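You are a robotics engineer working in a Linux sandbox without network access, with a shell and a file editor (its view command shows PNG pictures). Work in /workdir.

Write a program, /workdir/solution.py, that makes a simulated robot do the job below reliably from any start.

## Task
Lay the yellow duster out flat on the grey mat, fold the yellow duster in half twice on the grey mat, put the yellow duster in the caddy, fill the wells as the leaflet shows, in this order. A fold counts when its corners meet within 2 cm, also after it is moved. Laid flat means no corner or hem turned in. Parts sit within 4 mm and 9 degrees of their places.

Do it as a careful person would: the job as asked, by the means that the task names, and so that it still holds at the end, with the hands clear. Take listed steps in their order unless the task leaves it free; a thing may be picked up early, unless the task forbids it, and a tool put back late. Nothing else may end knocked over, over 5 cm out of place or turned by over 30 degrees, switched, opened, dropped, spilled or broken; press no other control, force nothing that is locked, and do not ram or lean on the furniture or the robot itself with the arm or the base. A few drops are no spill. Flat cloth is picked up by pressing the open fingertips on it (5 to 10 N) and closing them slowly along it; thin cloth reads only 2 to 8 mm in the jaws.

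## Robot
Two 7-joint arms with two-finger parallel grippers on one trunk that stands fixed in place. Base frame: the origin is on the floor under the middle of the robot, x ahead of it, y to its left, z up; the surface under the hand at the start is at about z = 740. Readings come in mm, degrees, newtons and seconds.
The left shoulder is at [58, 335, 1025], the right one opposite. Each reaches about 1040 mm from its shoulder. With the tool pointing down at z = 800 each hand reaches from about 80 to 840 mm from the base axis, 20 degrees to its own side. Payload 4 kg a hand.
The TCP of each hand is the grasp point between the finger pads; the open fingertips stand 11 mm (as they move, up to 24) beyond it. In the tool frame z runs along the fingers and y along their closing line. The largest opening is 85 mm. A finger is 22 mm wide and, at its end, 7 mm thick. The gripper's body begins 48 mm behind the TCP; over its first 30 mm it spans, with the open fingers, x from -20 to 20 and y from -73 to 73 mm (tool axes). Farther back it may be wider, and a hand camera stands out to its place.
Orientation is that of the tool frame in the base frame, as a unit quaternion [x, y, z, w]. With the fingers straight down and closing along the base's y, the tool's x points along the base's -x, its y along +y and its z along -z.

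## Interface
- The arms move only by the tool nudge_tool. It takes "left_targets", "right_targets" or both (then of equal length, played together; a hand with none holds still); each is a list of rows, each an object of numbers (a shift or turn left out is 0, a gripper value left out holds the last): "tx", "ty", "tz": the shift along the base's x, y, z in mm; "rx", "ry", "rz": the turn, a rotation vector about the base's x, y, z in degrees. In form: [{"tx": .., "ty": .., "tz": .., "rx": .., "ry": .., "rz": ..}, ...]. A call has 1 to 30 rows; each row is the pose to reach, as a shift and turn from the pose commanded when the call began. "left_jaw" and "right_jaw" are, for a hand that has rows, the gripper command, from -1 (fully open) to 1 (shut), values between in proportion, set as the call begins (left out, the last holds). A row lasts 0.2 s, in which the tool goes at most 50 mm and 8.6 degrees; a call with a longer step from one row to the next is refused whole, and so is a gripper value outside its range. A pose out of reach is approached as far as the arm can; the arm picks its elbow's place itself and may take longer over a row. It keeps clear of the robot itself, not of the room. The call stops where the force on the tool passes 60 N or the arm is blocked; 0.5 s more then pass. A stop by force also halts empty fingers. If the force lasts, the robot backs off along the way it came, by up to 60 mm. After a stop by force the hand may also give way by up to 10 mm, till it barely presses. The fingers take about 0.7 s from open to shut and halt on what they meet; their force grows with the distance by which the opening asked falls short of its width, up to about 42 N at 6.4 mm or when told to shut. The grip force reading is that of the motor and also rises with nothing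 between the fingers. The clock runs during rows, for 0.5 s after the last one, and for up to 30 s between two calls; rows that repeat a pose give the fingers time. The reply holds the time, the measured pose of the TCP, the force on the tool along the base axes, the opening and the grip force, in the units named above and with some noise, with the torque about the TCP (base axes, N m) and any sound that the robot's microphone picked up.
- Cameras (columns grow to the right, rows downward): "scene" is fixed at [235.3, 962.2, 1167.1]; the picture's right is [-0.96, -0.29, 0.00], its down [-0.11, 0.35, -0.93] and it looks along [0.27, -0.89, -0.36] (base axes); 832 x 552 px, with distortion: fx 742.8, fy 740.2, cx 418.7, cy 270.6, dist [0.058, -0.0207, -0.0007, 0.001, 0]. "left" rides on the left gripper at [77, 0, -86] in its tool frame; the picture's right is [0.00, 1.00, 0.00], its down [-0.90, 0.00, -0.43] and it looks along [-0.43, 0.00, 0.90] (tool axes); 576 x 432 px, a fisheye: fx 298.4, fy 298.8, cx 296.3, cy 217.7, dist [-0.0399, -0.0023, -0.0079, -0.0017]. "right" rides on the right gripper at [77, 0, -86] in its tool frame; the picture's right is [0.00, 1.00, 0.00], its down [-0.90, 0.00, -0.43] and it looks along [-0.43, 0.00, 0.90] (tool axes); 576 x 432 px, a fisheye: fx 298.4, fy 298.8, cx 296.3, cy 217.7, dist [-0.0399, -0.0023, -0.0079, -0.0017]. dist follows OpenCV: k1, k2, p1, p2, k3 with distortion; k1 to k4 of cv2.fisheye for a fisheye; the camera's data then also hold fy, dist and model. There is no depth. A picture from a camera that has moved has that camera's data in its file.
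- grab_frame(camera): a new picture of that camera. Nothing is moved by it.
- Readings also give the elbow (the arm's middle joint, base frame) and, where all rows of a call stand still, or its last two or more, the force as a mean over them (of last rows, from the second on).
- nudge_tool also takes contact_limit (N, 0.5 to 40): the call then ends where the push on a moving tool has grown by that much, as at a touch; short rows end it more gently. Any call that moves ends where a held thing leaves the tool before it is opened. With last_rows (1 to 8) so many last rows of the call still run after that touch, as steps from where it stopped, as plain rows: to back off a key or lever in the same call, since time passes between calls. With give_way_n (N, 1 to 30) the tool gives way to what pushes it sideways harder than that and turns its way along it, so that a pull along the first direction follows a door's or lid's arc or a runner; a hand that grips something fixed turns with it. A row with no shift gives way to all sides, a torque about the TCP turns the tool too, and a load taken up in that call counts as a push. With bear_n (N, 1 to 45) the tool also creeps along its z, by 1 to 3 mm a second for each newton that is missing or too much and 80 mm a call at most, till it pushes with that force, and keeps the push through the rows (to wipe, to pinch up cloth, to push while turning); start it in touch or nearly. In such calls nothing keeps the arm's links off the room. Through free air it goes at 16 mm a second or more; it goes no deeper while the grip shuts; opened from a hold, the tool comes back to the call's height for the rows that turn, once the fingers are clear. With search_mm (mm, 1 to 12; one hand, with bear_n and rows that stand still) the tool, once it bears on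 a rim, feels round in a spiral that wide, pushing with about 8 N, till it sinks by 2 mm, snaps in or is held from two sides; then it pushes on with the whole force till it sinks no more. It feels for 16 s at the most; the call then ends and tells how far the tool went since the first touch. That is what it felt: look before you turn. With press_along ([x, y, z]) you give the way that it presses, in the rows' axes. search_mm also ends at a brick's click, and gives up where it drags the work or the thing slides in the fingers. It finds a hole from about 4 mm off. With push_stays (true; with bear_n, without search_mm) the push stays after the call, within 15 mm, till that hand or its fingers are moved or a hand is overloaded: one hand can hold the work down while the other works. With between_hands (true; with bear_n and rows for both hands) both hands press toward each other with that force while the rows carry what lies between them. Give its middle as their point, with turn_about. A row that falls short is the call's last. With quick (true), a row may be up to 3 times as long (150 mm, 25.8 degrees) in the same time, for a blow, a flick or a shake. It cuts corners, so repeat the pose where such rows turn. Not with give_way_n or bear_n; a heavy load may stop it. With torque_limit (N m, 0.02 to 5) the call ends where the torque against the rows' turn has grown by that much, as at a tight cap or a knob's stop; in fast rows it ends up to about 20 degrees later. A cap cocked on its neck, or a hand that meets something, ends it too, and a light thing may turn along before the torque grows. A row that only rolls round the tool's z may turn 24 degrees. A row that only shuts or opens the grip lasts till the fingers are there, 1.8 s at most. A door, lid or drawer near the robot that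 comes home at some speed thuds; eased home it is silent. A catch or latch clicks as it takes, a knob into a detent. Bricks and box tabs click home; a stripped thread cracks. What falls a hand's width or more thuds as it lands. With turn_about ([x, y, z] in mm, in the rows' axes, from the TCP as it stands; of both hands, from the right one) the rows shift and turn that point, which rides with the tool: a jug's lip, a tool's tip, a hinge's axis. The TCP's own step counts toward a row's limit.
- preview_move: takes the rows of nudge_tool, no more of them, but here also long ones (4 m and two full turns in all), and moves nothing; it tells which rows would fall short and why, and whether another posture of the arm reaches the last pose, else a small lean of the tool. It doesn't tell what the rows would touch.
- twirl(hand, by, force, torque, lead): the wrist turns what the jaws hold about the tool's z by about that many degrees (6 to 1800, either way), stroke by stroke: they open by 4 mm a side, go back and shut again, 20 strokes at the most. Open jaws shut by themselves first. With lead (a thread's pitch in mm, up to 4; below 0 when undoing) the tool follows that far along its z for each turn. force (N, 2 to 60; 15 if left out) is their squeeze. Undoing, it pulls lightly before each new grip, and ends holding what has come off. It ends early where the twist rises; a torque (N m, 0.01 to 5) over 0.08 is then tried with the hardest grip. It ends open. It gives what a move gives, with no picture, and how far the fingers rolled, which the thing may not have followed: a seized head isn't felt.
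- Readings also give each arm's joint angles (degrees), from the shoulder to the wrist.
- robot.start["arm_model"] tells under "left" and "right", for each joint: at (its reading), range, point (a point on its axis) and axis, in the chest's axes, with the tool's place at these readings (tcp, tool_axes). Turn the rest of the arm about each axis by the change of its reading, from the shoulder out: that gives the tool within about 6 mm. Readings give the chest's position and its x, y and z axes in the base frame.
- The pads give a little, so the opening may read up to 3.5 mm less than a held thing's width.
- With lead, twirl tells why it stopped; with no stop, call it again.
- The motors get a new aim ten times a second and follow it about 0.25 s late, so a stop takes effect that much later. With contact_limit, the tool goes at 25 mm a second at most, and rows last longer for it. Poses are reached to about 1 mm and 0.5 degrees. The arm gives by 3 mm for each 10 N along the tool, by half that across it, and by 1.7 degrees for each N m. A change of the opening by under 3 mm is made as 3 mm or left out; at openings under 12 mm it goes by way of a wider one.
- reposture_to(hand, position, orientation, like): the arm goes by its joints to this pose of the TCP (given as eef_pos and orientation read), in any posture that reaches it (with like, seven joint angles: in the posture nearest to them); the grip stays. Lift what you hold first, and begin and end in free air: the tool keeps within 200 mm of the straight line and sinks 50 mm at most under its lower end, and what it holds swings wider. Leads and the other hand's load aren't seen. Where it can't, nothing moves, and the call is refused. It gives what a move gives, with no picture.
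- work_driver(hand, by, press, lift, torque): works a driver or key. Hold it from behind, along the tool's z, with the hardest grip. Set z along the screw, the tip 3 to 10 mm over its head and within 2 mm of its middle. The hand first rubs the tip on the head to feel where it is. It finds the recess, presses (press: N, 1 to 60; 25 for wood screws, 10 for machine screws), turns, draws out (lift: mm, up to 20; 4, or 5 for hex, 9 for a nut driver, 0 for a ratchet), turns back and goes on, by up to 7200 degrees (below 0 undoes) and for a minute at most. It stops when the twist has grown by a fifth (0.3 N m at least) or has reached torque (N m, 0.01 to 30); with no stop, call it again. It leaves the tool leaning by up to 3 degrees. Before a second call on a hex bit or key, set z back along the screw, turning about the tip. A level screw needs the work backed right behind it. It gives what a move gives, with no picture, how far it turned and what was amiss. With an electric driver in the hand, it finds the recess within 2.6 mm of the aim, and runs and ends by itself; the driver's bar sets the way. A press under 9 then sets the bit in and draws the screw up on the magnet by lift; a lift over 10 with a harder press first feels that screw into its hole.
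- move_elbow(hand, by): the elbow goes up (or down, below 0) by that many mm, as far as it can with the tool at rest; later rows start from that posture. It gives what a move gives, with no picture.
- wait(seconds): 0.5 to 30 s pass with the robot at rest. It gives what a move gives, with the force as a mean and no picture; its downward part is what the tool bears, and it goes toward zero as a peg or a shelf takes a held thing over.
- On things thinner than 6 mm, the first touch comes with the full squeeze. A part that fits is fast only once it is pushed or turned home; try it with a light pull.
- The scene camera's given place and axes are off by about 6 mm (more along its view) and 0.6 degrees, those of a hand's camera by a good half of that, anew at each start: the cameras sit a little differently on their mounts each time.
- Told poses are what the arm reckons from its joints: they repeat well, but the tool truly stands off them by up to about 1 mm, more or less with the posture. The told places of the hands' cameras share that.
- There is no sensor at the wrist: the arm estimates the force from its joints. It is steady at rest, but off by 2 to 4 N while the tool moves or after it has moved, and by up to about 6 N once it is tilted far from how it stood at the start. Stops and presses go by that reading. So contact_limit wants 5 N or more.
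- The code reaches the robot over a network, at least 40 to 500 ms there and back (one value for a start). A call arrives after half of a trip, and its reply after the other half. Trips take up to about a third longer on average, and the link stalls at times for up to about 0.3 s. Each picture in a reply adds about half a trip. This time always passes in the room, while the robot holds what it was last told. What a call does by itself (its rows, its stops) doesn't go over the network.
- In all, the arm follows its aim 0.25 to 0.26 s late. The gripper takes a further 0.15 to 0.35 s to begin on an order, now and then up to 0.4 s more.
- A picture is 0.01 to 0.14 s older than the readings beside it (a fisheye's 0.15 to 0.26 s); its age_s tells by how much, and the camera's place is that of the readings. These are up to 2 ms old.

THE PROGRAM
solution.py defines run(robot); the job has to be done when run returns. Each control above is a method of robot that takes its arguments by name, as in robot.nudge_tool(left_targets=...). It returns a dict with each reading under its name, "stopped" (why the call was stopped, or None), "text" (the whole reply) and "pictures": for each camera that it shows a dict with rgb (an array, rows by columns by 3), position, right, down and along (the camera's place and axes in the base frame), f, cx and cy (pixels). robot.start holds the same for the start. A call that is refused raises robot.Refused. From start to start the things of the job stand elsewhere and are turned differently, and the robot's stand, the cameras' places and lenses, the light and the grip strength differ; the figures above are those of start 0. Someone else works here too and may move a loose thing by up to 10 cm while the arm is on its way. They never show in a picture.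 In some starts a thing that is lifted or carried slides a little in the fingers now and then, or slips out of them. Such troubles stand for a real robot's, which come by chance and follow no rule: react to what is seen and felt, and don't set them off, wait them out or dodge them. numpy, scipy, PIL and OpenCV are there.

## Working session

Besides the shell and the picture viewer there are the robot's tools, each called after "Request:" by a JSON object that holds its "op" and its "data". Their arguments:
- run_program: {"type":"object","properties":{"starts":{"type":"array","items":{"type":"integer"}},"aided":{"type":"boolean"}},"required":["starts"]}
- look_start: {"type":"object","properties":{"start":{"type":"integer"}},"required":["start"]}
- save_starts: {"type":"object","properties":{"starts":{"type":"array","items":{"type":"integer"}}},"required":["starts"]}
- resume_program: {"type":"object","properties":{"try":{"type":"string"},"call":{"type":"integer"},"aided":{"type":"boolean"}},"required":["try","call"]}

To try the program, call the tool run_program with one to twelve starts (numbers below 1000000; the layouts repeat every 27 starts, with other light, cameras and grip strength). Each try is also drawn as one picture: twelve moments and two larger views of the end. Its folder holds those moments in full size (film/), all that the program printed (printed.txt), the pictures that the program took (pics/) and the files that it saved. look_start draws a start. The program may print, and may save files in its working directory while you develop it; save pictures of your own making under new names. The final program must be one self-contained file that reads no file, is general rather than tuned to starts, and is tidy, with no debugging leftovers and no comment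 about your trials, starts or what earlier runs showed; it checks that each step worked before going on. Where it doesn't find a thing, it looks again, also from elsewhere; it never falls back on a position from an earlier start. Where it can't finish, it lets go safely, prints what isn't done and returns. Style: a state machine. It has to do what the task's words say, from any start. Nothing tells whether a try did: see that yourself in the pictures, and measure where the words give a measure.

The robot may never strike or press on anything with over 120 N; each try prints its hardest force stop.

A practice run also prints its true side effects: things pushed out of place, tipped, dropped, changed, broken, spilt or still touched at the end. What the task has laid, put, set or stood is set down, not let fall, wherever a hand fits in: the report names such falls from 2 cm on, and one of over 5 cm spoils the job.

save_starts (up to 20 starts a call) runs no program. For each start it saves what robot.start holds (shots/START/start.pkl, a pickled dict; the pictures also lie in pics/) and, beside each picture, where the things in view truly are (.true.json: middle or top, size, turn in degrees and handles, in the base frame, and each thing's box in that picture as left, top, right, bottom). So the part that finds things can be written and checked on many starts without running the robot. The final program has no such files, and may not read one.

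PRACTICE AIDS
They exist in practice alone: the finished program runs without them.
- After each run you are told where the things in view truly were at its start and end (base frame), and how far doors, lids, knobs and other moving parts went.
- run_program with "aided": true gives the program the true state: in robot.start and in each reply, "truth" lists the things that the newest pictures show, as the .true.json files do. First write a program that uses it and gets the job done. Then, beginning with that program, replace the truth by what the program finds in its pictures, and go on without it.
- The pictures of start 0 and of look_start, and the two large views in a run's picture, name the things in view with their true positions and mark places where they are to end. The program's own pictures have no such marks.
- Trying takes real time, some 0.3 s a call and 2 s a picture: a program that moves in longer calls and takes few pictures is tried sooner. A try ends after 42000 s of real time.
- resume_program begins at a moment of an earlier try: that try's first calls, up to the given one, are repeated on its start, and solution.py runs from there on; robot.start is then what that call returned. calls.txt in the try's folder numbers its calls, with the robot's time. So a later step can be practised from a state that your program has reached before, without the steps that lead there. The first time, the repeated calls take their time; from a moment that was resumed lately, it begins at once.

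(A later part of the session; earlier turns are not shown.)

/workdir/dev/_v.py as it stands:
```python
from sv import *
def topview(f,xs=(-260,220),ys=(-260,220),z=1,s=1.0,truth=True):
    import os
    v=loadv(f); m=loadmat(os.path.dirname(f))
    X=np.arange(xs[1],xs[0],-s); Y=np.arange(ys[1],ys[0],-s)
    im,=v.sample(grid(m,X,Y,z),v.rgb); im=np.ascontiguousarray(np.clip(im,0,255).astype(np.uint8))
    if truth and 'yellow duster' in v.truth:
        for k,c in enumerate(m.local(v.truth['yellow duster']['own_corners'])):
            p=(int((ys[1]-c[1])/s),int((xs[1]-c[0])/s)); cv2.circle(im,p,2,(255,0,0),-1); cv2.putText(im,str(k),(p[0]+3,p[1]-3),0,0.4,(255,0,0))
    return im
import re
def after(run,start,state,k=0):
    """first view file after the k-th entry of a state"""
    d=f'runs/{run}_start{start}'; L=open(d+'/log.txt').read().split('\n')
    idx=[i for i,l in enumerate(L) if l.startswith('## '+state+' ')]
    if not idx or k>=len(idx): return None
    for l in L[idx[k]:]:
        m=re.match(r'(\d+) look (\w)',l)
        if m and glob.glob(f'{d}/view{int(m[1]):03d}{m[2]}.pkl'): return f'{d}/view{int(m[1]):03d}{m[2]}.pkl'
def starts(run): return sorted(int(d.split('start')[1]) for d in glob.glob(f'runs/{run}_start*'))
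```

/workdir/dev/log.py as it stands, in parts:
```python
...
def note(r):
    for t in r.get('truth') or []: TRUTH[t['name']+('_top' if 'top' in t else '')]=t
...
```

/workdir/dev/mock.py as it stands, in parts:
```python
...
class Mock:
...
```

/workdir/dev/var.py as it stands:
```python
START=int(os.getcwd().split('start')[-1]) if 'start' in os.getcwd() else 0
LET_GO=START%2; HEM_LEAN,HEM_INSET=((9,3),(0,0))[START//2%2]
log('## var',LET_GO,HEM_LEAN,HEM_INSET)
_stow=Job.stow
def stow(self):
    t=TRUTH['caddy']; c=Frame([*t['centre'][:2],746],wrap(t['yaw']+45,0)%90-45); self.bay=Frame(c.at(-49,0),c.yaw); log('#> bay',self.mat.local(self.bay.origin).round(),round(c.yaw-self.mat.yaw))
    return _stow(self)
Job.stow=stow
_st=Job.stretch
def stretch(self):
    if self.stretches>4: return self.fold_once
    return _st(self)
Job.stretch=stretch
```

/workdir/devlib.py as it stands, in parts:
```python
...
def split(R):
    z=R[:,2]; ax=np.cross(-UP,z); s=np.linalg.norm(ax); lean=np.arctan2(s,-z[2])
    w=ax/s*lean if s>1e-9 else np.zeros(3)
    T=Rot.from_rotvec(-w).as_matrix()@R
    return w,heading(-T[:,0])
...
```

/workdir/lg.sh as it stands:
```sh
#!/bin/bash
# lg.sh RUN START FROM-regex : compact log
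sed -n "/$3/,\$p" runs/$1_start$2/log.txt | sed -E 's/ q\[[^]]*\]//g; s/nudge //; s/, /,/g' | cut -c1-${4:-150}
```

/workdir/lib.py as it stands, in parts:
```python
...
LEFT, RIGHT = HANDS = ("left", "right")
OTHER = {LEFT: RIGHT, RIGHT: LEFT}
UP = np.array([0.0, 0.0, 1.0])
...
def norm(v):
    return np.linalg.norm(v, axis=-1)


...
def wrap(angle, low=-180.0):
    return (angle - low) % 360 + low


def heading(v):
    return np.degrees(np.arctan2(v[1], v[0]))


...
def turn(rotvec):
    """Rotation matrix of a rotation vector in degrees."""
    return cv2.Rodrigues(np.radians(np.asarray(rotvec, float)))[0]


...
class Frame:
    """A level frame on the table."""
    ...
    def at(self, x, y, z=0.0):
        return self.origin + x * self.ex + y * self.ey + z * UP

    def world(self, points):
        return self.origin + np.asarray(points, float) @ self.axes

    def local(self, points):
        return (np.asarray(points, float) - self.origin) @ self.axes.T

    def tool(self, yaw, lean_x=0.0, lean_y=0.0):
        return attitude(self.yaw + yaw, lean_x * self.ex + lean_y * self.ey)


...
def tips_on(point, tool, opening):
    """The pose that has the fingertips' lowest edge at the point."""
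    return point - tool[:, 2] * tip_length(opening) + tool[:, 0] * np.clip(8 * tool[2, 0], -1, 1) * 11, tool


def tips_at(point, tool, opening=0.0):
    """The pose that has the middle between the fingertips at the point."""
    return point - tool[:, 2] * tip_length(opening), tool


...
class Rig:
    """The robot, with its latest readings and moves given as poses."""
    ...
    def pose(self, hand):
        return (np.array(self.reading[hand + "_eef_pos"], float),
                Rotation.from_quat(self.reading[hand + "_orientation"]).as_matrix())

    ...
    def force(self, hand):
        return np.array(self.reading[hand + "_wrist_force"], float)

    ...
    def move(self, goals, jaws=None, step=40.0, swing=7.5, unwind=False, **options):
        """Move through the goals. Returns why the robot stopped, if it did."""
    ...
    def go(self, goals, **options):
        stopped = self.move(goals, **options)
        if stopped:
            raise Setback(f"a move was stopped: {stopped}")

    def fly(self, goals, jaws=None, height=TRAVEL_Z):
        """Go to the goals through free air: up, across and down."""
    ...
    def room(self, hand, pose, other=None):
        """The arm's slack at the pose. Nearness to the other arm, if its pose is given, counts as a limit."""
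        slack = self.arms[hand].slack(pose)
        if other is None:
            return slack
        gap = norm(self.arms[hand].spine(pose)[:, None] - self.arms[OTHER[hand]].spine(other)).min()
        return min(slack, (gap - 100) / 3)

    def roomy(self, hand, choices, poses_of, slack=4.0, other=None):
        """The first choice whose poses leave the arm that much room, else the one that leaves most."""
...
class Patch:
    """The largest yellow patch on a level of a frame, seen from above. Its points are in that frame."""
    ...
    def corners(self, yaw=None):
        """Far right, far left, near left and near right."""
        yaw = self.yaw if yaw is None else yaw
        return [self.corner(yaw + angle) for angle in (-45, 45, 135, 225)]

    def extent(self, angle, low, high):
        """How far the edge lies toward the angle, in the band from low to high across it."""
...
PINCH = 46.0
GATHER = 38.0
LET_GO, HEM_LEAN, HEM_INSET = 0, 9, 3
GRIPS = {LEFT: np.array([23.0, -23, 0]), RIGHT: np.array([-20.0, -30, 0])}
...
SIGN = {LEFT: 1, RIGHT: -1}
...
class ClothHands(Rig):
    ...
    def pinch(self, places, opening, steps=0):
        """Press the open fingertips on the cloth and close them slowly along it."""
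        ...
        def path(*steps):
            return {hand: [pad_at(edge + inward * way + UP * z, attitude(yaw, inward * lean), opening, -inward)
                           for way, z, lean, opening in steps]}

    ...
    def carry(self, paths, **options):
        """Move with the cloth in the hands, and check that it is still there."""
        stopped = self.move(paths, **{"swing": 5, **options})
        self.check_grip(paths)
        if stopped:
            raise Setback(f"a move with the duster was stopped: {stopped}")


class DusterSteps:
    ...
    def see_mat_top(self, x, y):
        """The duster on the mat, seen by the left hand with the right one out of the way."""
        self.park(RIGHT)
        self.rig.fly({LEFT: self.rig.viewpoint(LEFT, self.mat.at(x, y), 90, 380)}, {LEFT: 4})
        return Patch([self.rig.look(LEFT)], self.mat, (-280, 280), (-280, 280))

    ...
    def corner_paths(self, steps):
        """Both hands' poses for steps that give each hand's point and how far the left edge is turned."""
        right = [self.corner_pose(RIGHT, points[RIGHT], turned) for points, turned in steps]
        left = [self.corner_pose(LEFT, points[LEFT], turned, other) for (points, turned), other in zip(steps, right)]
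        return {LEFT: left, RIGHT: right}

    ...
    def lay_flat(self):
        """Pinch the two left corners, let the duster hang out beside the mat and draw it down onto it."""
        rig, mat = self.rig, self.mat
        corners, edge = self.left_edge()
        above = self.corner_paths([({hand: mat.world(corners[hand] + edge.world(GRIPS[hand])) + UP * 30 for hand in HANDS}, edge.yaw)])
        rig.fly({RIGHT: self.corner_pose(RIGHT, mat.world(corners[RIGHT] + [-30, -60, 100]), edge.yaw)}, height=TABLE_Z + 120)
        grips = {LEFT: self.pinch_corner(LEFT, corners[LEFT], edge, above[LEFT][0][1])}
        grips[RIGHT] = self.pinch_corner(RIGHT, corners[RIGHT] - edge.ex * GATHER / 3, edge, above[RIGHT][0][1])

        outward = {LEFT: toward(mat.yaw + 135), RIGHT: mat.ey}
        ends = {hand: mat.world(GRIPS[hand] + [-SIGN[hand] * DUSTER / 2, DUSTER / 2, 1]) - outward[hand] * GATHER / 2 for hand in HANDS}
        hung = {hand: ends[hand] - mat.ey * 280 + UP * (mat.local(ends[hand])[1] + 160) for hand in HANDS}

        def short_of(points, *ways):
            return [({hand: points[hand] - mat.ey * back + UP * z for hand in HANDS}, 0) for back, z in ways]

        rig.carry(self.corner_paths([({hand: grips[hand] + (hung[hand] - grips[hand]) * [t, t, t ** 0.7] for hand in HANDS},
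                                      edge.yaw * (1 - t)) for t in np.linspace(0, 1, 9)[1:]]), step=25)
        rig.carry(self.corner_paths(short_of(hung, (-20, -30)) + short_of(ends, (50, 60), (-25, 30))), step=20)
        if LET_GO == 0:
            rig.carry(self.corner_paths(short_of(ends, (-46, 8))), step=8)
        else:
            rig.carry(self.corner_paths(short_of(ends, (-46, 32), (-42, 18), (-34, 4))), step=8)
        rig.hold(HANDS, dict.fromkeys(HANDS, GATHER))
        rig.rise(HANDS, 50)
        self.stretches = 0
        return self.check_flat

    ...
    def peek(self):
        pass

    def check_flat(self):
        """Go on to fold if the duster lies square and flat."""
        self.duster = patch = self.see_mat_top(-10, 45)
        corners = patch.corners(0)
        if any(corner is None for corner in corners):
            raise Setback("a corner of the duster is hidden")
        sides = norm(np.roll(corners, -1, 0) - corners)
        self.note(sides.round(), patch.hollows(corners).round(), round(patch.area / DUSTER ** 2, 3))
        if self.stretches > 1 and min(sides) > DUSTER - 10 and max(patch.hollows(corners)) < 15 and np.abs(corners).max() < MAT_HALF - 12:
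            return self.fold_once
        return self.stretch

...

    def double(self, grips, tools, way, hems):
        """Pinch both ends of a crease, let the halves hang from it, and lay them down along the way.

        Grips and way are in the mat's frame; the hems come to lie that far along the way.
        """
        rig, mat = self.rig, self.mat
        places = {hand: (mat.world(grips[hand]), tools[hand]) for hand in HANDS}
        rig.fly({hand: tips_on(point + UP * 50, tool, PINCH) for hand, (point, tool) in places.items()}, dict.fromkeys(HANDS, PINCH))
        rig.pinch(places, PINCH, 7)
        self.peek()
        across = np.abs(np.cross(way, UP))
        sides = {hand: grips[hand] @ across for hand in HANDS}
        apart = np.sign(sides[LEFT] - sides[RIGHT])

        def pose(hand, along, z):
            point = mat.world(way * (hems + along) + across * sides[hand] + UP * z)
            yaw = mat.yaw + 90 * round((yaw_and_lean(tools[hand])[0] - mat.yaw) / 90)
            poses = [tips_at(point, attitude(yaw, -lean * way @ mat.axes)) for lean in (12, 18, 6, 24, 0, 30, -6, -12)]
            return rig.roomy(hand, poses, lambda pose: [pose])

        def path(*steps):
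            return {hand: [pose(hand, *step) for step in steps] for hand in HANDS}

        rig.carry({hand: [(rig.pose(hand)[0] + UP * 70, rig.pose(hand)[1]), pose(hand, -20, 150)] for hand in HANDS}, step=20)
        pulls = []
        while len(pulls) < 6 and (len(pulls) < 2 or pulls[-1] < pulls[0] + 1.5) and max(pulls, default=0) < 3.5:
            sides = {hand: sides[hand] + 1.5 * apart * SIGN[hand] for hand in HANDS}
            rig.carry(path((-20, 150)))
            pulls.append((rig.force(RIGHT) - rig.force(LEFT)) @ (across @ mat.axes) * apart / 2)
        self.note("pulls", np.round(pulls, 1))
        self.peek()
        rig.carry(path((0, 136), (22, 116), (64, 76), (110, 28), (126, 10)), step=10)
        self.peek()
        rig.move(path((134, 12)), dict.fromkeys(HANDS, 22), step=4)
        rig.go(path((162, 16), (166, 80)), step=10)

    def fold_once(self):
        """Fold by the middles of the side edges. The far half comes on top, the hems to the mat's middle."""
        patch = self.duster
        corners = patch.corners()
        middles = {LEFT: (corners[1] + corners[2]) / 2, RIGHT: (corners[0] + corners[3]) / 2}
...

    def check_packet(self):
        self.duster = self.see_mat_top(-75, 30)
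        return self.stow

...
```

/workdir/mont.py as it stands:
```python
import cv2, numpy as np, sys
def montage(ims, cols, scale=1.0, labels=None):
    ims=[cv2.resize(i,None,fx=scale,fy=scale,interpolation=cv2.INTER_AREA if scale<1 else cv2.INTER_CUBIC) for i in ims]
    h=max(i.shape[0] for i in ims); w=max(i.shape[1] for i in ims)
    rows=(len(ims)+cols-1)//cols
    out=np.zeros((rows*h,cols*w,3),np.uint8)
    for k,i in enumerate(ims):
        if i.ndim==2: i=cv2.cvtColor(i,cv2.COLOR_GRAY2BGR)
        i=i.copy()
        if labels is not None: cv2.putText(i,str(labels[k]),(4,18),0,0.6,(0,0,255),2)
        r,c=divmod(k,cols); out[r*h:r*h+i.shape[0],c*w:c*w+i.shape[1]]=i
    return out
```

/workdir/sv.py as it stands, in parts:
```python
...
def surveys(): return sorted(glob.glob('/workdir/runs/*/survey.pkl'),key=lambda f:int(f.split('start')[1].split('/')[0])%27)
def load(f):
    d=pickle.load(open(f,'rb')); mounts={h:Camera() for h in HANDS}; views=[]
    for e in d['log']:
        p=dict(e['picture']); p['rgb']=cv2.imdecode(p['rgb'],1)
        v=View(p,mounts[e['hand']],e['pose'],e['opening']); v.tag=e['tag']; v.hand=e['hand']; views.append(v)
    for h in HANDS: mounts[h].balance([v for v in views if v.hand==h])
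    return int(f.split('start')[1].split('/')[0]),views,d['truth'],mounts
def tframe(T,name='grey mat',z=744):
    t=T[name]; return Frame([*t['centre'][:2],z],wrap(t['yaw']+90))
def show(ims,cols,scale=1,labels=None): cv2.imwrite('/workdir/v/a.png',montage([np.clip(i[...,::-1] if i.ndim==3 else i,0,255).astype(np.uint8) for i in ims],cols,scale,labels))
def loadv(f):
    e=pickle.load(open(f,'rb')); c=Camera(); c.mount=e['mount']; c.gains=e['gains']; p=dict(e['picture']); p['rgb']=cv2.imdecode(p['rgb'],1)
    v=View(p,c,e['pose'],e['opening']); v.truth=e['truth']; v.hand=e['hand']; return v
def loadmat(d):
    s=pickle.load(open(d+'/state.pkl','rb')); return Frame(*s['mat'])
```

```bash
cd /workdir && bash lg.sh 078 190 "## fold_once" 170; python - <<E
exec(open('dev/_v.py').read())
ims=[];lab=[]
for s in (190,192,193,196):
    for st in ('check_strip','check_packet'):
        f=after('078',s,st); ims.append(topview(f,xs=(-220,120),ys=(-200,200),s=0.8)); lab.append(f'{s} {st}')
show(ims,4,1,lab)
E
```

```text
## fold_once 54 [[158,-155,1],[152,146,3],[-150,147,4],[-145,-154,1]] top 4 open 1.00
55 t138 l p[454,126,816] F[0,1,1] w45.9 g0 r p[440,-144,816] F[1,0,1] w45.9 g0  
56 t139 l p[454,127,769] F[0,0,1] w45.9 g0 r p[440,-145,769] F[0,0,1] w45.9 g0  
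57 t140 l p[454,127,767] F[0,0,7] w46.5 g1 r p[440,-144,766] F[0,-1,7] w46.5 g1  
58 t142 l p[454,127,768] F[-1,0,8] w40.3 g4 r p[440,-144,767] F[-2,0,6] w41.2 g1  
59 t143 l p[453,127,769] F[-1,0,8] w36.0 g2 r p[441,-144,768] F[-2,0,9] w36.0 g3  
60 t145 l p[453,127,769] F[-2,0,8] w31.6 g2 r p[440,-144,768] F[-2,0,7] w30.7 g3  
61 t146 l p[454,127,770] F[-2,0,7] w26.0 g3 r p[440,-144,769] F[-2,0,6] w26.4 g2  
62 t147 l p[453,127,770] F[-1,1,6] w21.7 g3 r p[441,-144,769] F[-2,0,6] w22.0 g3  
63 t149 l p[454,127,770] F[-2,0,8] w17.1 g2 r p[440,-144,769] F[-2,0,9] w16.7 g3  
64 t150 l p[453,127,770] F[-2,0,6] w11.5 g2 r p[440,-144,769] F[-2,-2,8] w12.4 g2  
65 t153 l p[454,126,770] F[1,-1,6] w1.9 g42 r p[440,-144,769] F[-2,0,7] w1.9 g42  
66 t154 l p[454,127,770] F[0,-1,3] w1.9 g42 r p[440,-145,769] F[0,1,0] w1.9 g41  
67 t155 l p[453,127,772] F[-1,0,0] w1.9 g42 r p[440,-145,773] F[0,0,-1] w1.9 g42  
68 look left [[139,-157,1],[135,142,1],[-131,148,4],[-127,-153,1]] top 17 open 0.91
69 t158 l p[468,126,919] F[0,0,-2] w1.9 g42 r p[450,-144,918] F[0,0,0] w1.9 g42  
70 t158 l p[468,127,917] F[0,0,0] w1.9 g42 r p[451,-146,918] F[1,1,-2] w1.9 g42  
71 t159 l p[468,128,917] F[0,-2,1] w1.9 g42 r p[450,-146,917] F[1,3,-2] w1.9 g41  
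72 t160 l p[468,128,918] F[0,-4,0] w1.9 g42 r p[450,-148,918] F[0,6,-1] w1.9 g42  
#> pulls [0.9 2.3 5.2]
73 look left [[35,-159,18],[28,141,18],[10,146,19],[14,-145,17]] top 163 open 0.09
74 t166 l p[323,138,778] F[-1,-8,1] w1.9 g42 r p[306,-139,780] F[2,5,2] w1.9 g42  
75 look left [[6,-158,1],[7,142,1],[-14,147,1],[-9,-147,1]] top 26 open 0.47
76 t167 l p[314,145,779] F[1,0,0] w22.0 g0 r p[295,-144,777] F[3,-2,-2] w22.0 g0  
77 t169 l p[314,140,779] F[-1,-1,0] w22.0 g0 r p[297,-139,780] F[0,-2,-2] w22.0 g0  
78 t171 l p[283,142,848] F[1,1,1] w22.0 g0 r p[264,-138,847] F[0,0,-2] w22.0 g0  
## check_strip 78 [[4,-152,1],[-6,148,3],[-15,149,1],[-9,-147,1]] top 22 open 0.52
79 t174 r p[346,-294,984] F[0,0,0] w22.0 g0  
80 t176 l p[371,-6,1025] F[0,1,-1] w4.0 g0  
81 look left [[4,-152,1],[-6,148,3],[-15,149,1],[-9,-147,1]] top 22 open 0.52
## fold_twice 81 [[4,-152,1],[-6,148,3],[-15,149,1],[-9,-147,1]] top 22 open 0.52
82 t181 l p[309,-6,820] F[2,0,1] w45.6 g0 r p[441,-10,818] F[0,-2,0] w45.9 g0  
83 t182 l p[309,-6,772] F[0,0,2] w45.6 g0 r p[441,-10,769] F[1,0,0] w45.9 g0  
84 t184 l p[309,-6,768] F[0,1,1] w45.6 g0 r p[441,-10,767] F[-1,-2,8] w45.9 g1  
85 t185 l p[310,-6,768] F[0,1,8] w45.9 g1 r p[441,-10,767] F[-1,-1,7] w45.9 g1  
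86 t186 l p[310,-6,768] F[0,1,9] w40.3 g2 r p[441,-10,768] F[0,-3,9] w40.9 g2  
87 t188 l p[310,-6,769] F[0,2,7] w36.0 g2 r p[442,-10,768] F[0,-2,7] w36.0 g2  
88 t189 l p[310,-6,769] F[2,2,8] w31.3 g2 r p[442,-10,769] F[0,-1,7] w30.7 g2  
89 t190 l p[310,-6,770] F[1,3,7] w26.0 g1 r p[442,-10,769] F[-1,-2,8] w26.0 g1  
90 t192 l p[310,-6,770] F[1,2,8] w21.7 g2 r p[442,-9,769] F[0,-1,8] w21.7 g2  
91 t193 l p[310,-6,770] F[1,2,7] w18.0 g6 r p[442,-10,770] F[1,-2,6] w16.7 g2  
92 t194 l p[310,-6,770] F[2,1,7] w11.5 g3 r p[441,-10,770] F[0,-2,7] w12.4 g2  
93 t201 l p[312,-5,772] F[4,3,8] w1.9 g42 r p[441,-10,769] F[0,-3,7] w1.6 g42  
94 t202 l p[312,-6,772] F[4,0,1] w1.9 g42 r p[440,-10,770] F[0,-2,3] w1.6 g42  
95 t203 l p[310,-6,774] F[3,0,1] w1.9 g42 r p[440,-11,770] F[0,0,0] w1.6 g41  
96 t204 r p[440,-11,774] F[-1,-1,-2] w1.6 g42  
97 look left [[2,-132,1],[-7,128,1],[-26,148,2],[-17,-146,5]] top 40 open 0.44
98 t207 l p[303,-97,918] F[2,0,-1] w1.6 g41 r p[435,-105,918] F[-2,1,-1] w1.6 g42  
99 t208 l p[304,-95,918] F[4,0,0] w1.6 g42 r p[436,-104,917] F[-5,0,-1] w1.6 g42  
#> pulls [4.5]
100 look left [[-16,-107,15],[-2,-86,17],[-85,-21,1],[-81,-135,5]] top 164 open 0.16
101 t213 l p[312,52,778] F[4,0,0] w1.6 g41 r p[444,42,777] F[-4,-1,0] w1.6 g42  
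102 look left [[-7,-86,20],[-8,-70,0],[-84,-24,1],[-102,-117,1]] top 45 open 0.27
103 t215 l p[309,61,778] F[0,1,1] w22.0 g0 r p[449,48,780] F[0,-2,-1] w22.3 g0  
104 t218 l p[314,90,848] F[0,0,0] w21.7 g0 r p[448,81,848] F[1,-2,-2] w22.3 g0  
## check_packet 104 [[-7,-82,20],[-8,-70,0],[-84,-23,1],[-101,-114,1]] top 43 open 0.28
105 t221 r p[346,-292,984] F[1,0,0] w22.3 g0  
106 t224 l p[371,4,1025] F[1,0,1] w3.7 g0  
107 look left [[-7,-82,20],[-8,-70,0],[-84,-23,1],[-101,-114,1]] top 43 open 0.28
#> bay [-84. 324.   2.] 4
## stow 107 [[-7,-82,20],[-8,-70,0],[-84,-23,1],[-101,-114,1]] top 43 open 0.28
108 t230 l p[348,53,811] F[0,0,0] w48.4 g0  
109 t231 l p[348,53,773] F[0,1,1] w48.4 g0  
110 t236 l p[346,15,787] F[2,1,0] w48.4 g0  
111 t238 l p[346,20,783] F[0,0,1] w24.8 g0  
112 t239 l p[347,23,781] F[0,0,1] w20.1 g0  
113 t241 l p[347,28,780] F[0,-2,4] w12.1 g0  
114 t243 l p[346,35,779] F[0,-1,0] w1.6 g42  
115 look left [[-7,-88,14],[-7,-74,1],[-84,-23,1],[-101,-114,5]] top 44 open 0.27
116 t248 l p[343,-20,968] F[1,0,0] w1.6 g42  
117 t252 l p[381,241,920] F[0,1,-1] w1.6 g42  
118 look left [[-31,203,18],[-19,266,3],[-120,118,7],[-58,222,-3]] top 165 open 0.17
119 t257 l p[381,380,783] F[0,-1,2] w1.6 g42  
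120 look left [[-15,247,20],[-18,264,2],[-174,160,45],[-22,213,8]] top 45 open 0.31
121 t258 l p[381,386,786] F[-1,1,-1] w21.7 g0  
122 t261 l p[381,398,890] F[0,0,1] w21.7 g0  
## check_stowed 122 [[-15,248,19],[-18,264,2],[-179,161,21],[-22,213,9]] top 44 open 0.32
123 t265 l p[380,320,950] F[1,0,0] w21.7 g0  
124 look left [[-15,248,19],[-18,264,2],[-179,161,21],[-22,213,9]] top 44 open 0.32
## end 124 [[-15,248,19],[-18,264,2],[-179,161,21],[-22,213,9]] top 44 open 0.32
```

View /workdir/v/a.png

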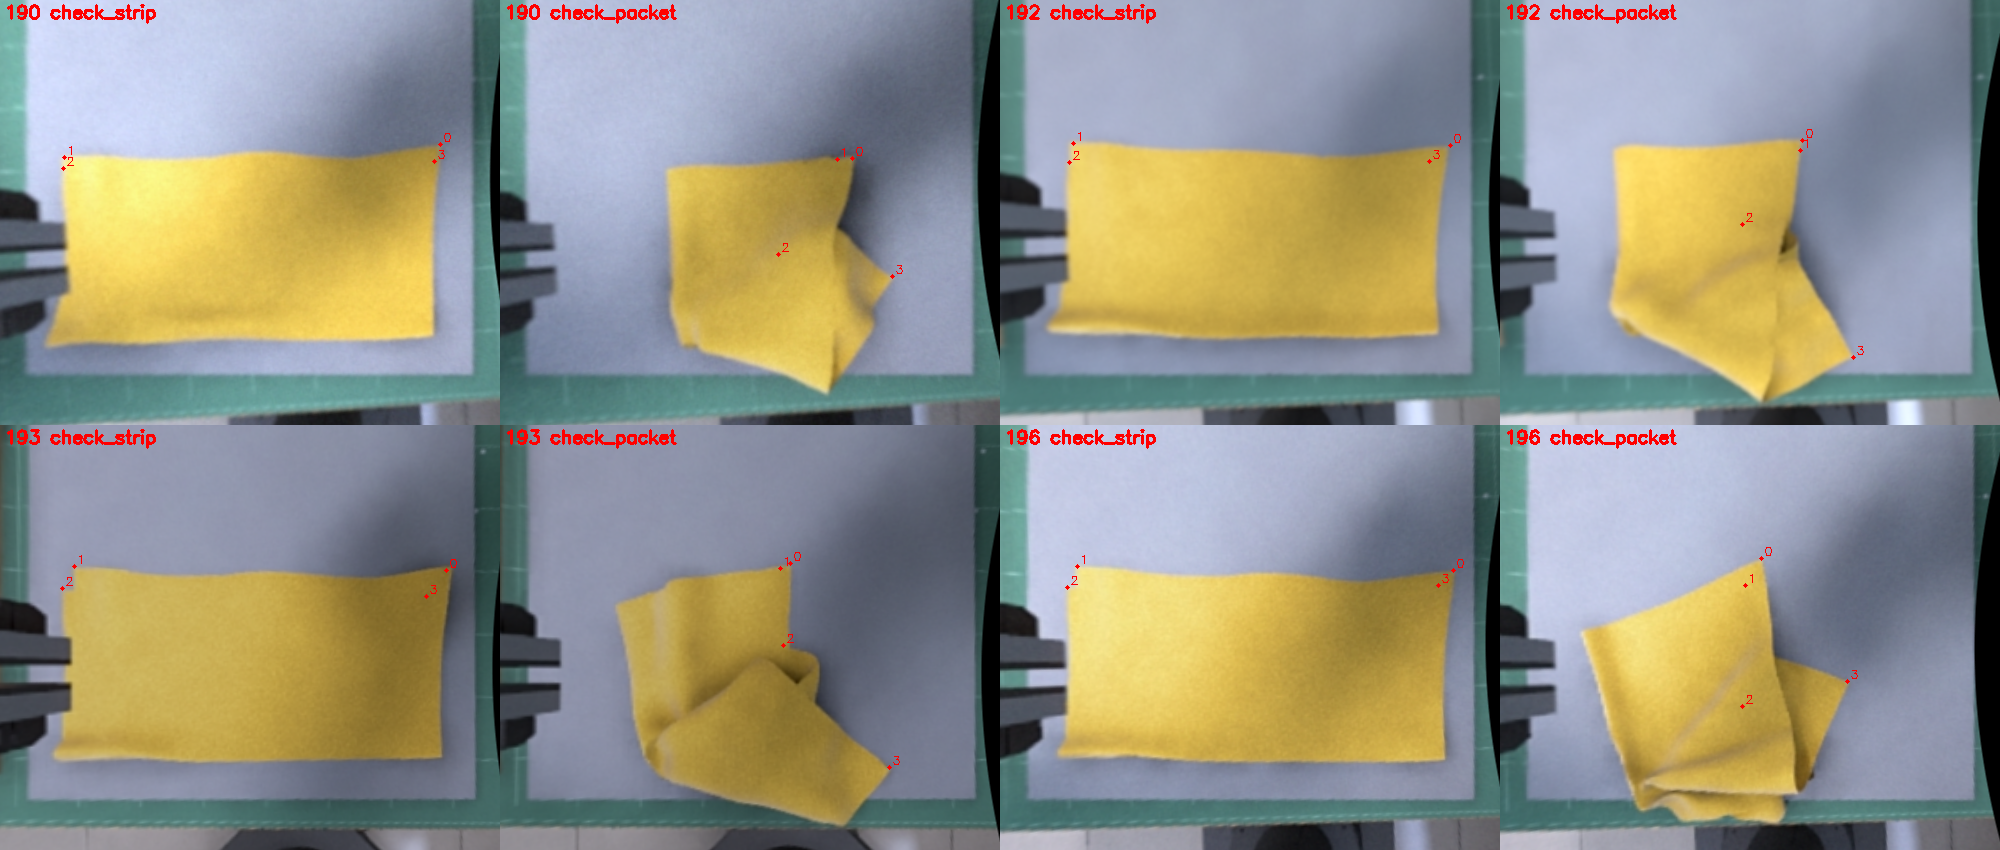

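```bash
cd /workdir && python - <<E
exec(open('dev/_v.py').read())
import os
for s in (190,192,193,196,197):
    f=after('078',s,'check_flat',2); v=loadv(f); m=loadmat(os.path.dirname(f)); p=Patch([v],m,(-280,280),(-280,280))
    C=p.corners(0); print(s)
    for k in range(4):
        a,b=C[k],C[(k+1)%4]; x,y,_=Frame(a,heading(b-a)).local(p.edge).T; L=norm(b-a)
        print('  ',k,[int(round(np.median(y[(abs(x-t)<4)&(y<40)]))) if ((abs(x-t)<4)&(y<40)).any() else None for t in np.linspace(25,L-25,11)])
    f=after('078',s,'check_strip'); v=loadv(f); p=Patch([v],m,(-280,280),(-280,280)); x,y,_=p.edge.T
    print('  strip hem',[int(round(np.median(x[(abs(y-t)<4)&(x>-40)]))) for t in np.linspace(-125,125,11)],'spine',[int(round(np.median(x[(abs(y-t)<4)&(x<-110)]))) for t in np.linspace(-125,125,11)])
E
sed -n '/def fold_once/,/def check_strip/p' dev/h_cloth_scoop.py.txt
```

```text
190
   0 [2, 6, 9, 10, 9, 8, 7, 8, 8, 5, 1]
   1 [1, 4, 3, 2, -2, -3, -3, -2, 0, 2, 2]
   2 [1, 2, 2, -1, -4, -6, -7, -3, -2, 0, -1]
   3 [3, 6, 8, 7, 6, 4, 4, 4, 6, 6, 4]
  strip hem [-1, -5, -7, -6, -3, -3, -6, -8, -9, -8, -7] spine [-149, -150, -150, -150, -150, -149, -149, -150, -153, -153, -152]
192
   0 [3, 8, 11, 11, 10, 9, 8, 8, 8, 5, 1]
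   1 [1, 3, 3, 1, -1, -2, -3, -1, 1, 3, 3]
   2 [1, 2, 2, -1, -4, -7, -7, -4, -1, -1, 0]
   3 [2, 6, 8, 7, 5, 4, 3, 4, 5, 3, 1]
  strip hem [-1, -4, -6, -5, -3, -1, -1, -1, 0, 2, 4] spine [-147, -149, -149, -148, -148, -149, -149, -148, -146, -144, -144]
193
   0 [3, 7, 10, 11, 10, 9, 9, 9, 9, 6, 2]
   1 [0, 3, 3, 2, -1, -1, None, 1, 2, 2, 3]
   2 [1, 2, 3, -1, -5, -7, -7, -4, -2, 0, -1]
   3 [3, 6, 8, 7, 5, 4, 4, 5, 5, 4, 2]
  strip hem [1, -3, -2, 0, 2, 1, -1, -2, -1, 2, 4] spine [-146, -146, -146, -147, -147, -147, -148, -148, -146, -144, -144]
196
   0 [3, 8, 11, 11, 9, 9, 8, 8, 8, 5, 1]
   1 [3, 5, 5, 3, 0, -2, -3, -2, 1, 2, 3]
   2 [0, 2, 1, -1, -5, -7, -7, -4, -1, -1, 0]
   3 [3, 6, 8, 8, 5, 4, 4, 4, 5, 5, 3]
  strip hem [-2, -5, -5, -2, 0, 0, -2, -2, 0, 3, 4] spine [-148, -148, -148, -148, -148, -148, -148, -147, -145, -143, -143]
197
   0 [3, 7, 11, 11, 10, 8, 8, 8, 8, 6, 1]
   1 [0, 2, 2, 1, -2, None, None, -2, 1, 2, 2]
   2 [0, 1, 0, -3, -7, -9, -9, -6, -4, -3, -3]
   3 [3, 6, 8, 7, 6, 5, 5, 5, 6, 5, 3]
  strip hem [0, -4, -6, -6, -4, -2, -2, -3, -2, 0, 3] spine [-147, -149, -150, -149, -150, -150, -150, -150, -149, -150, -151]
    def fold_once(self):
        """Lift the duster by the middles of its side edges and lay it down double, hems at the mat's near edge."""
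        rig, mat, patch = self.rig, self.mat, self.duster
        corners = patch.corners()
        middles = {LEFT: (corners[1] + corners[2]) / 2, RIGHT: (corners[0] + corners[3]) / 2}
        for hand, middle in middles.items():
            middle[1] = SIGN[hand] * (patch.extent(90 * SIGN[hand], middle[0] - 35, middle[0] + 35) - INSET)
        crease = middles[LEFT] - middles[RIGHT]
        places = {hand: (mat.world(middles[hand]), mat.tool(heading(crease) + (0 if hand == LEFT else 180))) for hand in HANDS}
        rig.fly({hand: tips_at(point + UP * 60, tool) for hand, (point, tool) in places.items()}, dict.fromkeys(HANDS, PINCH))
        rig.pinch(places, PINCH, 7)

        right = -MAT_HALF + 0 + (middles[RIGHT] - corners[0]) @ unit(crease)
        sides = {RIGHT: right, LEFT: right + norm(crease)}

        def spine(hand, x, z, lean=10):
            return tips_at(mat.at(x, sides[hand], z), mat.tool(180 - 90 * SIGN[hand], -lean))

        rig.carry({hand: [(rig.pose(hand)[0] + UP * 100, rig.pose(hand)[1]), spine(hand, -231, 161)] for hand in HANDS}, step=20)
        pulls = []
        for _ in range(6):
            sides[LEFT] += 3
            rig.carry({hand: spine(hand, -231, 161) for hand in HANDS})
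            pulls.append((rig.force(RIGHT) - rig.force(LEFT)) @ mat.ey / 2)
            if pulls[-1] > pulls[0] + 3:
                break
        print("pulls", norm(crease).round(), np.round(pulls, 1))
        rig.carry({hand: [spine(hand, *way) for way in ((-221, 124), (-151, 82), (-90, 28), (-70, 10))] for hand in HANDS}, step=10)
        pull = dict.fromkeys(HANDS, -70.0)
        for _ in range(4):
            hems = {hand: Patch([rig.look(hand)], mat, (-250, -100), (sides[hand] - 90, sides[hand] + 90), -1).extent(
                180, sides[hand] - 25 - 15 * SIGN[hand], sides[hand] + 25 - 15 * SIGN[hand]) for hand in HANDS}
            over = {hand: max(0.0, hems[hand] - MAT_HALF - 7) for hand in HANDS}
            if max(over.values()) < 1.5:
                break
            pull = {hand: pull[hand] + 0.9 * over[hand] for hand in HANDS}
            rig.carry({hand: spine(hand, pull[hand], 8) for hand in HANDS}, step=4)
        if LET_GO == 0:
            rig.move({hand: spine(hand, pull[hand] + 6, 6) for hand in HANDS}, dict.fromkeys(HANDS, 16), step=4)
            self.peek()
            rig.go({hand: [spine(hand, pull[hand] + 30, 8), spine(hand, pull[hand] + 35, 80, 5)] for hand in HANDS}, step=10)
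        else:
            rig.move({hand: spine(hand, pull[hand] + 8, 13) for hand in HANDS}, dict.fromkeys(HANDS, 24), step=4)
            self.peek()
            rig.go({hand: [spine(hand, pull[hand] + 38, 15), spine(hand, pull[hand] + 42, 80, 5)] for hand in HANDS}, step=10)
        return self.check_strip

    def check_strip(self):
```

```bash
cd /workdir && bash lg.sh 078 197 "## fold_twice" 170 | tail -8; grep -E "^10[4-6] " runs/078_start197/log.txt | cut -c1-260; bash lg.sh 078 193 "## fold_once" 170 | sed -n 13,32p
```

```text
101 t204 l p[499,-8,771] F[2,0,4] w2.8 g33 r p[620,-9,770] F[-1,1,2] w2.1 g34  
102 t204 l p[498,-8,773] F[1,1,2] w2.1 g34 r p[619,-10,771] F[-2,1,1] w2.1 g34  
103 t205 r p[618,-10,774] F[-2,2,-1] w2.1 g34  
104 look left [[-8,-138,1],[-1,124,1],[-34,149,1],[-28,-143,1]] top 53 open 0.45
105 t209 l p[498,-72,894] F[8,3,-2] w2.1 g34 r p[620,-76,897] F[-9,3,0] w2.1 g33  
106 t210 l p[500,-78,898] F[10,-1,-1] w2.1 g34 r p[622,-90,906] F[-12,4,-1] w2.1 g34  
!! fold_twice a move with the duster was stopped: out of reach
## end 106 [[-1,-102,4],[3,-91,5],[-89,34,1],[-72,-124,1]] top 149 open 0.20
104 look left [[-8, -138, 1], [-1, 124, 1], [-34, 149, 1], [-28, -143, 1]] top 53 open 0.45
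105 nudge t209 l p[498, -72, 894] F[8, 3, -2] w2.1 g34 q[12, 56, -61, 72, 45, 70, 111] r p[620, -76, 897] F[-9, 3, 0] w2.1 g33 q[24, 55, -8, 47, 13, 85, -32]  
106 nudge t210 l p[500, -78, 898] F[10, -1, -1] w2.1 g34 q[12, 56, -61, 72, 45, 70, 111] r p[622, -90, 906] F[-12, 4, -1] w2.1 g34 q[24, 54, -8, 49, 14, 85, -32]  
80 t179 l p[634,96,769] F[0,0,3] w2.9 g3 r p[643,-171,769] F[-1,0,3] w2.3 g3  
81 t180 l p[633,96,771] F[0,-1,0] w2.0 g24 r p[643,-171,771] F[-1,1,0] w2.3 g4  
82 t182 r p[643,-171,771] F[-1,-1,0] w4.9 g0  
83 t183 r p[643,-171,771] F[-1,-1,1] w2.0 g24  
84 look left [[143,-154,1],[134,144,1],[-136,145,4],[-121,-156,1]] top 17 open 0.92
85 t186 l p[650,97,917] F[0,0,-1] w2.0 g24 r p[649,-172,918] F[0,-1,1] w2.0 g24  
86 t186 l p[649,99,919] F[0,0,0] w2.0 g24 r p[651,-173,918] F[-1,0,2] w2.0 g24  
87 t187 l p[649,100,918] F[0,0,-1] w2.0 g24 r p[650,-174,918] F[-1,0,2] w2.0 g24  
88 t188 l p[649,101,917] F[0,-2,-1] w2.0 g24 r p[650,-175,918] F[-1,1,1] w2.0 g24  
89 t189 l p[649,102,918] F[0,-3,0] w2.0 g23 r p[650,-176,918] F[-2,3,2] w2.0 g24  
#> pulls [-0.1  0.1  1.2  3.2]
90 look left [[32,-157,18],[32,142,17],[14,150,18],[1,-141,17]] top 163 open 0.08
91 t194 l p[505,101,779] F[0,-4,2] w2.0 g24 r p[505,-177,779] F[0,3,4] w2.0 g24  
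92 look left [[4,-154,22],[10,142,2],[-11,150,1],[-17,-141,0]] top 25 open 0.47
93 t196 l p[494,105,778] F[1,0,0] w22.0 g0 r p[496,-181,778] F[0,-1,1] w22.0 g0  
94 t199 l p[463,102,848] F[-1,0,-2] w22.0 g0 r p[465,-178,848] F[1,-1,1] w22.0 g0  
## check_strip 94 [[4,-157,21],[7,141,3],[-11,150,1],[-17,-141,0]] top 21 open 0.53
95 t201 r p[555,-326,984] F[-1,0,0] w22.0 g0  
96 t203 l p[560,-38,1025] F[-1,1,-1] w4.1 g0  
97 look left [[4,-157,21],[7,141,3],[-11,150,1],[-17,-141,0]] top 21 open 0.53
```

```bash
cd /workdir && cat dev/mock.py dev/_smoke.py build.py
```

```text
"""kinematic stand-in for smoke tests"""
import copy,pickle,numpy as np,time
from scipy.spatial.transform import Rotation as Rot
time.sleep=lambda s:None
class Mock:
    class Refused(Exception): pass
    def __init__(s,lib,n=0):
        s.start=pickle.load(open(f'/workdir/shots/{n}/start.pkl','rb')); s.r={k:copy.deepcopy(v) for k,v in s.start.items() if k!='pictures'}; s.lib=lib; s.arms={h:lib.Arm(s.start,h) for h in ('left','right')}; s.minslack=99; s.r['stopped']=None; s.n=0
    def put(s,h,p,R):
        s.r[h+'_eef_pos']=list(p); s.r[h+'_orientation']=list(Rot.from_matrix(R).as_quat()); s.r[h+'_joint angles']=list(s.arms[h].joints((p,R))); s.minslack=min(s.minslack,s.arms[h].slack((p,R)))
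    def nudge_tool(s,**k):
        s.n+=1
        assert len({len(k[h+'_targets']) for h in ('left','right') if h+'_targets' in k})==1
        for h in ('left','right'):
            if h+'_targets' not in k: assert h+'_jaw' not in k; continue
            p0=np.array(s.r[h+'_eef_pos']); R0=Rot.from_quat(s.r[h+'_orientation']).as_matrix(); last=np.zeros(3); lr=Rot.identity()
            assert 1<=len(k[h+'_targets'])<=30
            for row in k[h+'_targets']:
                t=np.array([row.get(a,0) for a in ('tx','ty','tz')]); r=Rot.from_rotvec([row.get(a,0) for a in ('rx','ry','rz')],degrees=True)
                assert np.linalg.norm(t-last)<=50.01 and np.degrees((r*lr.inv()).magnitude())<=8.61,(t,last,np.degrees((r*lr.inv()).magnitude()))
                last,lr=t,r; s.put(h,p0+t,r.as_matrix()@R0)
            s.r[h+'_wrist_force']=[0,0,k.get('bear_n',0)]
            if h+'_jaw' in k: s.r[h+'_width']=max(2.0,(1-k[h+'_jaw'])*42.5); s.r[h+'_grip_force']=30
        return dict(s.r)
    def reposture_to(s,hand,position,orientation,like=None): s.put(hand,np.array(position),Rot.from_quat(orientation).as_matrix()); return dict(s.r)
    def preview_move(s,**k): return dict(s.r)
    def grab_frame(s,camera): return {'pictures':s.start['pictures']}
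import sys; sys.path.insert(0,'/workdir/dev')
from sv import *; import lib,mock
def fake(self,views,frame,xs,ys,z=1.0):
    P=np.array(SHAPE,float); o=np.concatenate([np.linspace(a,b,400) for a,b in zip(P,np.roll(P,-1,0))]); o=np.c_[o[:,:2],np.full(len(o),z)]
    self.outline=self.edge=o; self.is_edge=np.ones(len(o),bool); self.frame=frame; self.area=cv2.contourArea(np.float32(o[:,:2]))
    c,s,a=cv2.minAreaRect(np.float32(o[:,:2])); self.centre=np.array([*c,z]); self.yaw=wrap(4*a)/4; self.size=np.ptp(o@toward(self.yaw)),np.ptp(o@toward(self.yaw+90))
lib.Patch.__init__=fake
box=lambda x0,x1,y0,y1:[[x1,y0],[x1,y1],[x0,y1],[x0,y0]]
for f in surveys():
    T=pickle.load(open(f,'rb'))['truth']; s=int(f.split('start')[1].split('/')[0])%27
    m=mock.Mock(lib,s); j=Job(m); j.mat=tframe(T); out=[]; j.bay=Frame(tframe(T,'caddy',746).at(-49,0),tframe(T,'caddy').yaw)
    for h in HANDS: j.rig.repose(h,(j.mat.at(-80, SIGN[h] * 290, 240), j.mat.tool(180 - SIGN[h] * 50)))
    C=j.mat.local(T['yellow duster']['own_corners']); e=unit(C[1]-C[2]); n=np.cross(e,UP); C[0]=C[1]+n*300; C[3]=C[2]+n*300
    for name,SHAPE in (('find_duster',C),('lay_flat',C),('check_flat',box(-148,150,-150,150)),('stretch',box(-148,150,-100,170)),('stretch',box(-148,150,-168,130)),('fold_once',box(-148,150,-150,150)),('check_strip',box(-150,0,-150,150)),('fold_twice',box(-150,0,-150,150)),('check_packet',box(-150,0,-60,90)),('stow',box(-150,0,-60,90)),('check_stowed',C)):
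        m.minslack=99
        try: getattr(j,name)()
        except Setback as e: out.append(f'{name}!{e}')
        if m.minslack<3: out.append(f'{name}:{m.minslack:.0f}')
    if out: print(s,*out)
"""python build.py [devfile ...]  -> solution.py (src/[a-y]_*.py, then dev files)"""
import glob,sys
parts=[open(f).read().strip('\n') for f in sorted(glob.glob('/workdir/src/[a-y]_*.py'))]
open('/workdir/lib.py','w').write('\n\n\n'.join(parts)+'\n')
parts+=[open(f).read().strip('\n') for f in sys.argv[1:]]
open('/workdir/solution.py','w').write('\n\n\n'.join(parts)+'\n')
```

```bash
cd /workdir && python - <<'E'
from sv import *
import sys; sys.path.insert(0,'dev'); import mock,lib
mats=[]
for f in surveys():
    T=pickle.load(open(f,'rb'))['truth']; mats.append((int(f.split('start')[1].split('/')[0])%27,tframe(T)))
pickle.dump([(s,m.origin,m.yaw) for s,m in mats],open('dev/mats.pkl','wb'))
rig=Rig(mock.Mock(lib,0))
def trial(m,near,nl,fl,hems,x0=0):
    far=OTHER[near]; out=[]
    for y,z,leans in ((0,0,(0,)),(hems-40,150,(12,18,6,24,0,30,-6,-12)),(hems+126,10,(12,18,6,24,0,30,-6,-12)),(hems+166,80,(12,18,6,24,0,30,-6,-12))):
        best=-99
        for a in leans:
            pf=tips_at(m.at(x0-3,y,z),turn(np.cross(-a*m.ey,UP))@m.tool(180,fl))
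            for b in leans:
                pn=tips_at(m.at(x0-136,y,z),turn(np.cross(-b*m.ey,UP))@m.tool(0,nl))
                best=max(best,min(rig.room(near,pn,pf),rig.room(far,pf)))
        out.append(best)
    return out
for near in HANDS:
  for nl,fl in ((0,0),(0,-9),(15,0),(15,-9),(25,-9)):
    R=np.array([trial(m,near,nl,fl,np.clip(-m.origin[1]-60,-120,10)) for s,m in mats])
    print(near,nl,fl,R.min(0).round(),[(mats[i][0],int(R[i].min())) for i in np.argsort(R.min(1))[:6]])
E
```

```text
left 0 0 [-7. 19. 15. 15.] [(14, -6), (4, -5), (8, -5), (11, -2), (22, -2), (21, -1)]
left 0 -9 [ -4.  26.  11. -18.] [(4, -18), (8, -17), (14, -4), (11, 1), (22, 2), (21, 4)]
left 15 0 [14. 31. 22. 19.] [(14, 13), (4, 14), (8, 15), (1, 18), (11, 19), (22, 19)]
left 15 -9 [ 12.  27.  11. -18.] [(4, -18), (8, -17), (14, 4), (13, 15), (1, 18), (15, 19)]
left 25 -9 [ 14.  27.  11. -18.] [(4, -18), (8, -17), (14, 4), (1, 12), (15, 14), (13, 15)]
right 0 0 [-9. 17. 22. 24.] [(14, -8), (8, -5), (4, -5), (13, -3), (9, -2), (21, -1)]
right 0 -9 [-18.   9.  28.  28.] [(9, -18), (22, -18), (14, -18), (0, -18), (21, -18), (11, -4)]
right 15 0 [-9. 25. 29. 31.] [(14, -8), (17, 4), (9, 8), (15, 11), (6, 12), (0, 13)]
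right 15 -9 [-18.   9.  37.  38.] [(9, -18), (22, -18), (14, -18), (0, -18), (21, -18), (11, -4)]
right 25 -9 [-18.   9.  36.  37.] [(9, -18), (22, -18), (14, -18), (0, -18), (21, -18), (11, -4)]
```

```bash
cd /workdir && python - <<'E'
import re
s=open('src/h_cloth.py').read()
a=s.index('    def double(self'); b=s.index('    def check_packet')
s=s[:a]+'''    def double(self, grips, tools, way, hems):
        """Pinch both ends of a crease, let the halves hang from it, and lay them down along the way.

        Grips and way are in the mat's frame; the hems come to lie that far along the way.
        """
        rig, mat = self.rig, self.mat
        across = np.abs(np.cross(way, UP))
        crease = grips[LEFT] - grips[RIGHT]
        apart = np.sign(crease @ across)
        askew = turn(UP * wrap(heading(crease) - heading(across * apart)))
        places = {hand: (mat.world(grips[hand]), askew @ tools[hand]) for hand in HANDS}
        rig.fly({hand: tips_on(point + UP * 50, tool, PINCH) for hand, (point, tool) in places.items()}, dict.fromkeys(HANDS, PINCH))
        rig.pinch(places, PINCH, 7)
        self.peek()
        sides = {hand: grips[hand] @ across for hand in HANDS}

        def path(*steps):
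            poses = {LEFT: [], RIGHT: []}
            for (along, z), hand in itertools.product(steps, (RIGHT, LEFT)):
                point = mat.world(way * (hems + along) + across * sides[hand] + UP * z)
                choices = [tips_on(point, turn(np.cross(UP, lean * way @ mat.axes)) @ tools[hand], 0) for lean in (12, 18, 6, 24, 0, 30, -6, -12)]
                poses[hand].append(rig.roomy(hand, choices, lambda pose: [pose], 4, poses[RIGHT][-1] if hand == LEFT else None))
            return poses

        hung = (-20 - DRAG, 150)
        rig.carry({hand: [(rig.pose(hand)[0] + UP * 70, rig.pose(hand)[1])] + poses for hand, poses in path(hung).items()}, step=20)
        pulls = []
        while len(pulls) < 6 and (len(pulls) < 2 or pulls[-1] < pulls[0] + 1.5) and max(pulls, default=0) < 3.5:
            sides = {hand: sides[hand] + 1.5 * apart * SIGN[hand] for hand in HANDS}
            rig.carry(path(hung))
            pulls.append((rig.force(RIGHT) - rig.force(LEFT)) @ (across @ mat.axes) * apart / 2)
        self.note("pulls", np.round(pulls, 1))
        self.peek()
        rig.carry(path((-DRAG, 136), (22 - DRAG, 116), (64 - DRAG, 76), (110 - DRAG, 28), (126 - DRAG, 10), (126, 9)), step=10)
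        self.peek()
        rig.move(path((134, 12)), dict.fromkeys(HANDS, 22), step=4)
        rig.go(path((162, 16), (166, 80)), step=10)

    def fold_once(self):
        """Fold by the middles of the side edges. The far half comes on top, the hems to the mat's middle."""
        patch = self.duster
        corners = patch.corners()
        middles = {LEFT: (corners[1] + corners[2]) / 2, RIGHT: (corners[0] + corners[3]) / 2}
        for hand, middle in middles.items():
            middle[0] += OFFSET
            middle[1] = SIGN[hand] * (patch.extent(90 * SIGN[hand], middle[0] - 35, middle[0] + 35) - 14)
        self.double(middles, {LEFT: self.mat.tool(90), RIGHT: self.mat.tool(270)}, np.array([-1.0, 0, 0]), 0)
        return self.check_strip

    def check_strip(self):
        self.duster = self.see_mat_top(-75, 20)
        return self.fold_twice

    def fold_twice(self):
        """Fold by the middles of the spine and the hems. There the lower hem stands out, and is pinched."""
        patch = self.duster
        right, left = patch.corners(0)[:2]
        hem = Frame((left + right) / 2, heading(left - right) - 90)
        x, y, _ = hem.local(patch.edge).T
        x = x[np.abs(y) < 25]
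        self.note("hem", np.median(x[x > -75]).round(), np.median(x[x < -75]).round())
        grips = {LEFT: hem.at(np.median(x[x < -75]) + 4, -3, 3), RIGHT: hem.at(np.median(x[x > -75]) - HEM_INSET, -3, 1)}
        tools = {LEFT: self.mat.tool(0, 15), RIGHT: self.mat.tool(180, -HEM_LEAN)}
        self.double(grips, tools, np.array([0, 1.0, 0]), np.clip(-self.mat.origin[1] - 100, -120, 10))
        return self.check_packet

'''+s[b:]
s=s.replace('LET_GO, HEM_LEAN, HEM_INSET = 0, 9, 3','DRAG, OFFSET, HEM_LEAN, HEM_INSET = 0, 8, 9, 3')
s=s.replace('''        if LET_GO == 0:
            rig.carry(self.corner_paths(short_of(ends, (-46, 8))), step=8)
        else:
            rig.carry(self.corner_paths(short_of(ends, (-46, 32), (-42, 18), (-34, 4))), step=8)
''','''        rig.carry(self.corner_paths(short_of(ends, (-46, 8))), step=8)
''')
s=s.replace('self.see_mat_top(-10, 45)','self.see_mat_top(-10, 10 if self.stretches else 45)')
open('src/h_cloth.py','w').write(s)
s=open('dev/var.py').read()
s=s.replace("LET_GO=START%2; HEM_LEAN,HEM_INSET=((9,3),(0,0))[START//2%2]\nlog('## var',LET_GO,HEM_LEAN,HEM_INSET)","DRAG,OFFSET=((0,9),(25,6))[START%2]; HEM_LEAN,HEM_INSET=((9,3),(0,1),(5,6),(0,10))[START//2%4]\nlog('## var',DRAG,OFFSET,HEM_LEAN,HEM_INSET)")
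open('dev/var.py','w').write(s)
E
python build.py dev/log.py dev/var.py && python -c "exec(open('dev/_smoke.py').read())"
```

```text
1 fold_once:3 fold_twice:0
2 check_packet:0
3 fold_twice:-3
4 check_packet:2
5 check_flat:1 fold_twice:3
7 fold_once:1 fold_twice:-4
8 check_flat:3
10 fold_once:1 fold_twice:-3
12 fold_once:2 fold_twice:-3
13 check_flat:2 fold_twice:-3 check_packet:-1
14 check_flat:1 check_packet:1
15 fold_twice:-1
16 check_flat:-2 check_packet:3
17 lay_flat:2
18 fold_twice:3
19 check_flat:1
21 check_flat:-1
22 check_flat:-3 fold_once:1
23 fold_twice:-4
24 check_flat:1 fold_twice:-3
25 fold_once:1
```

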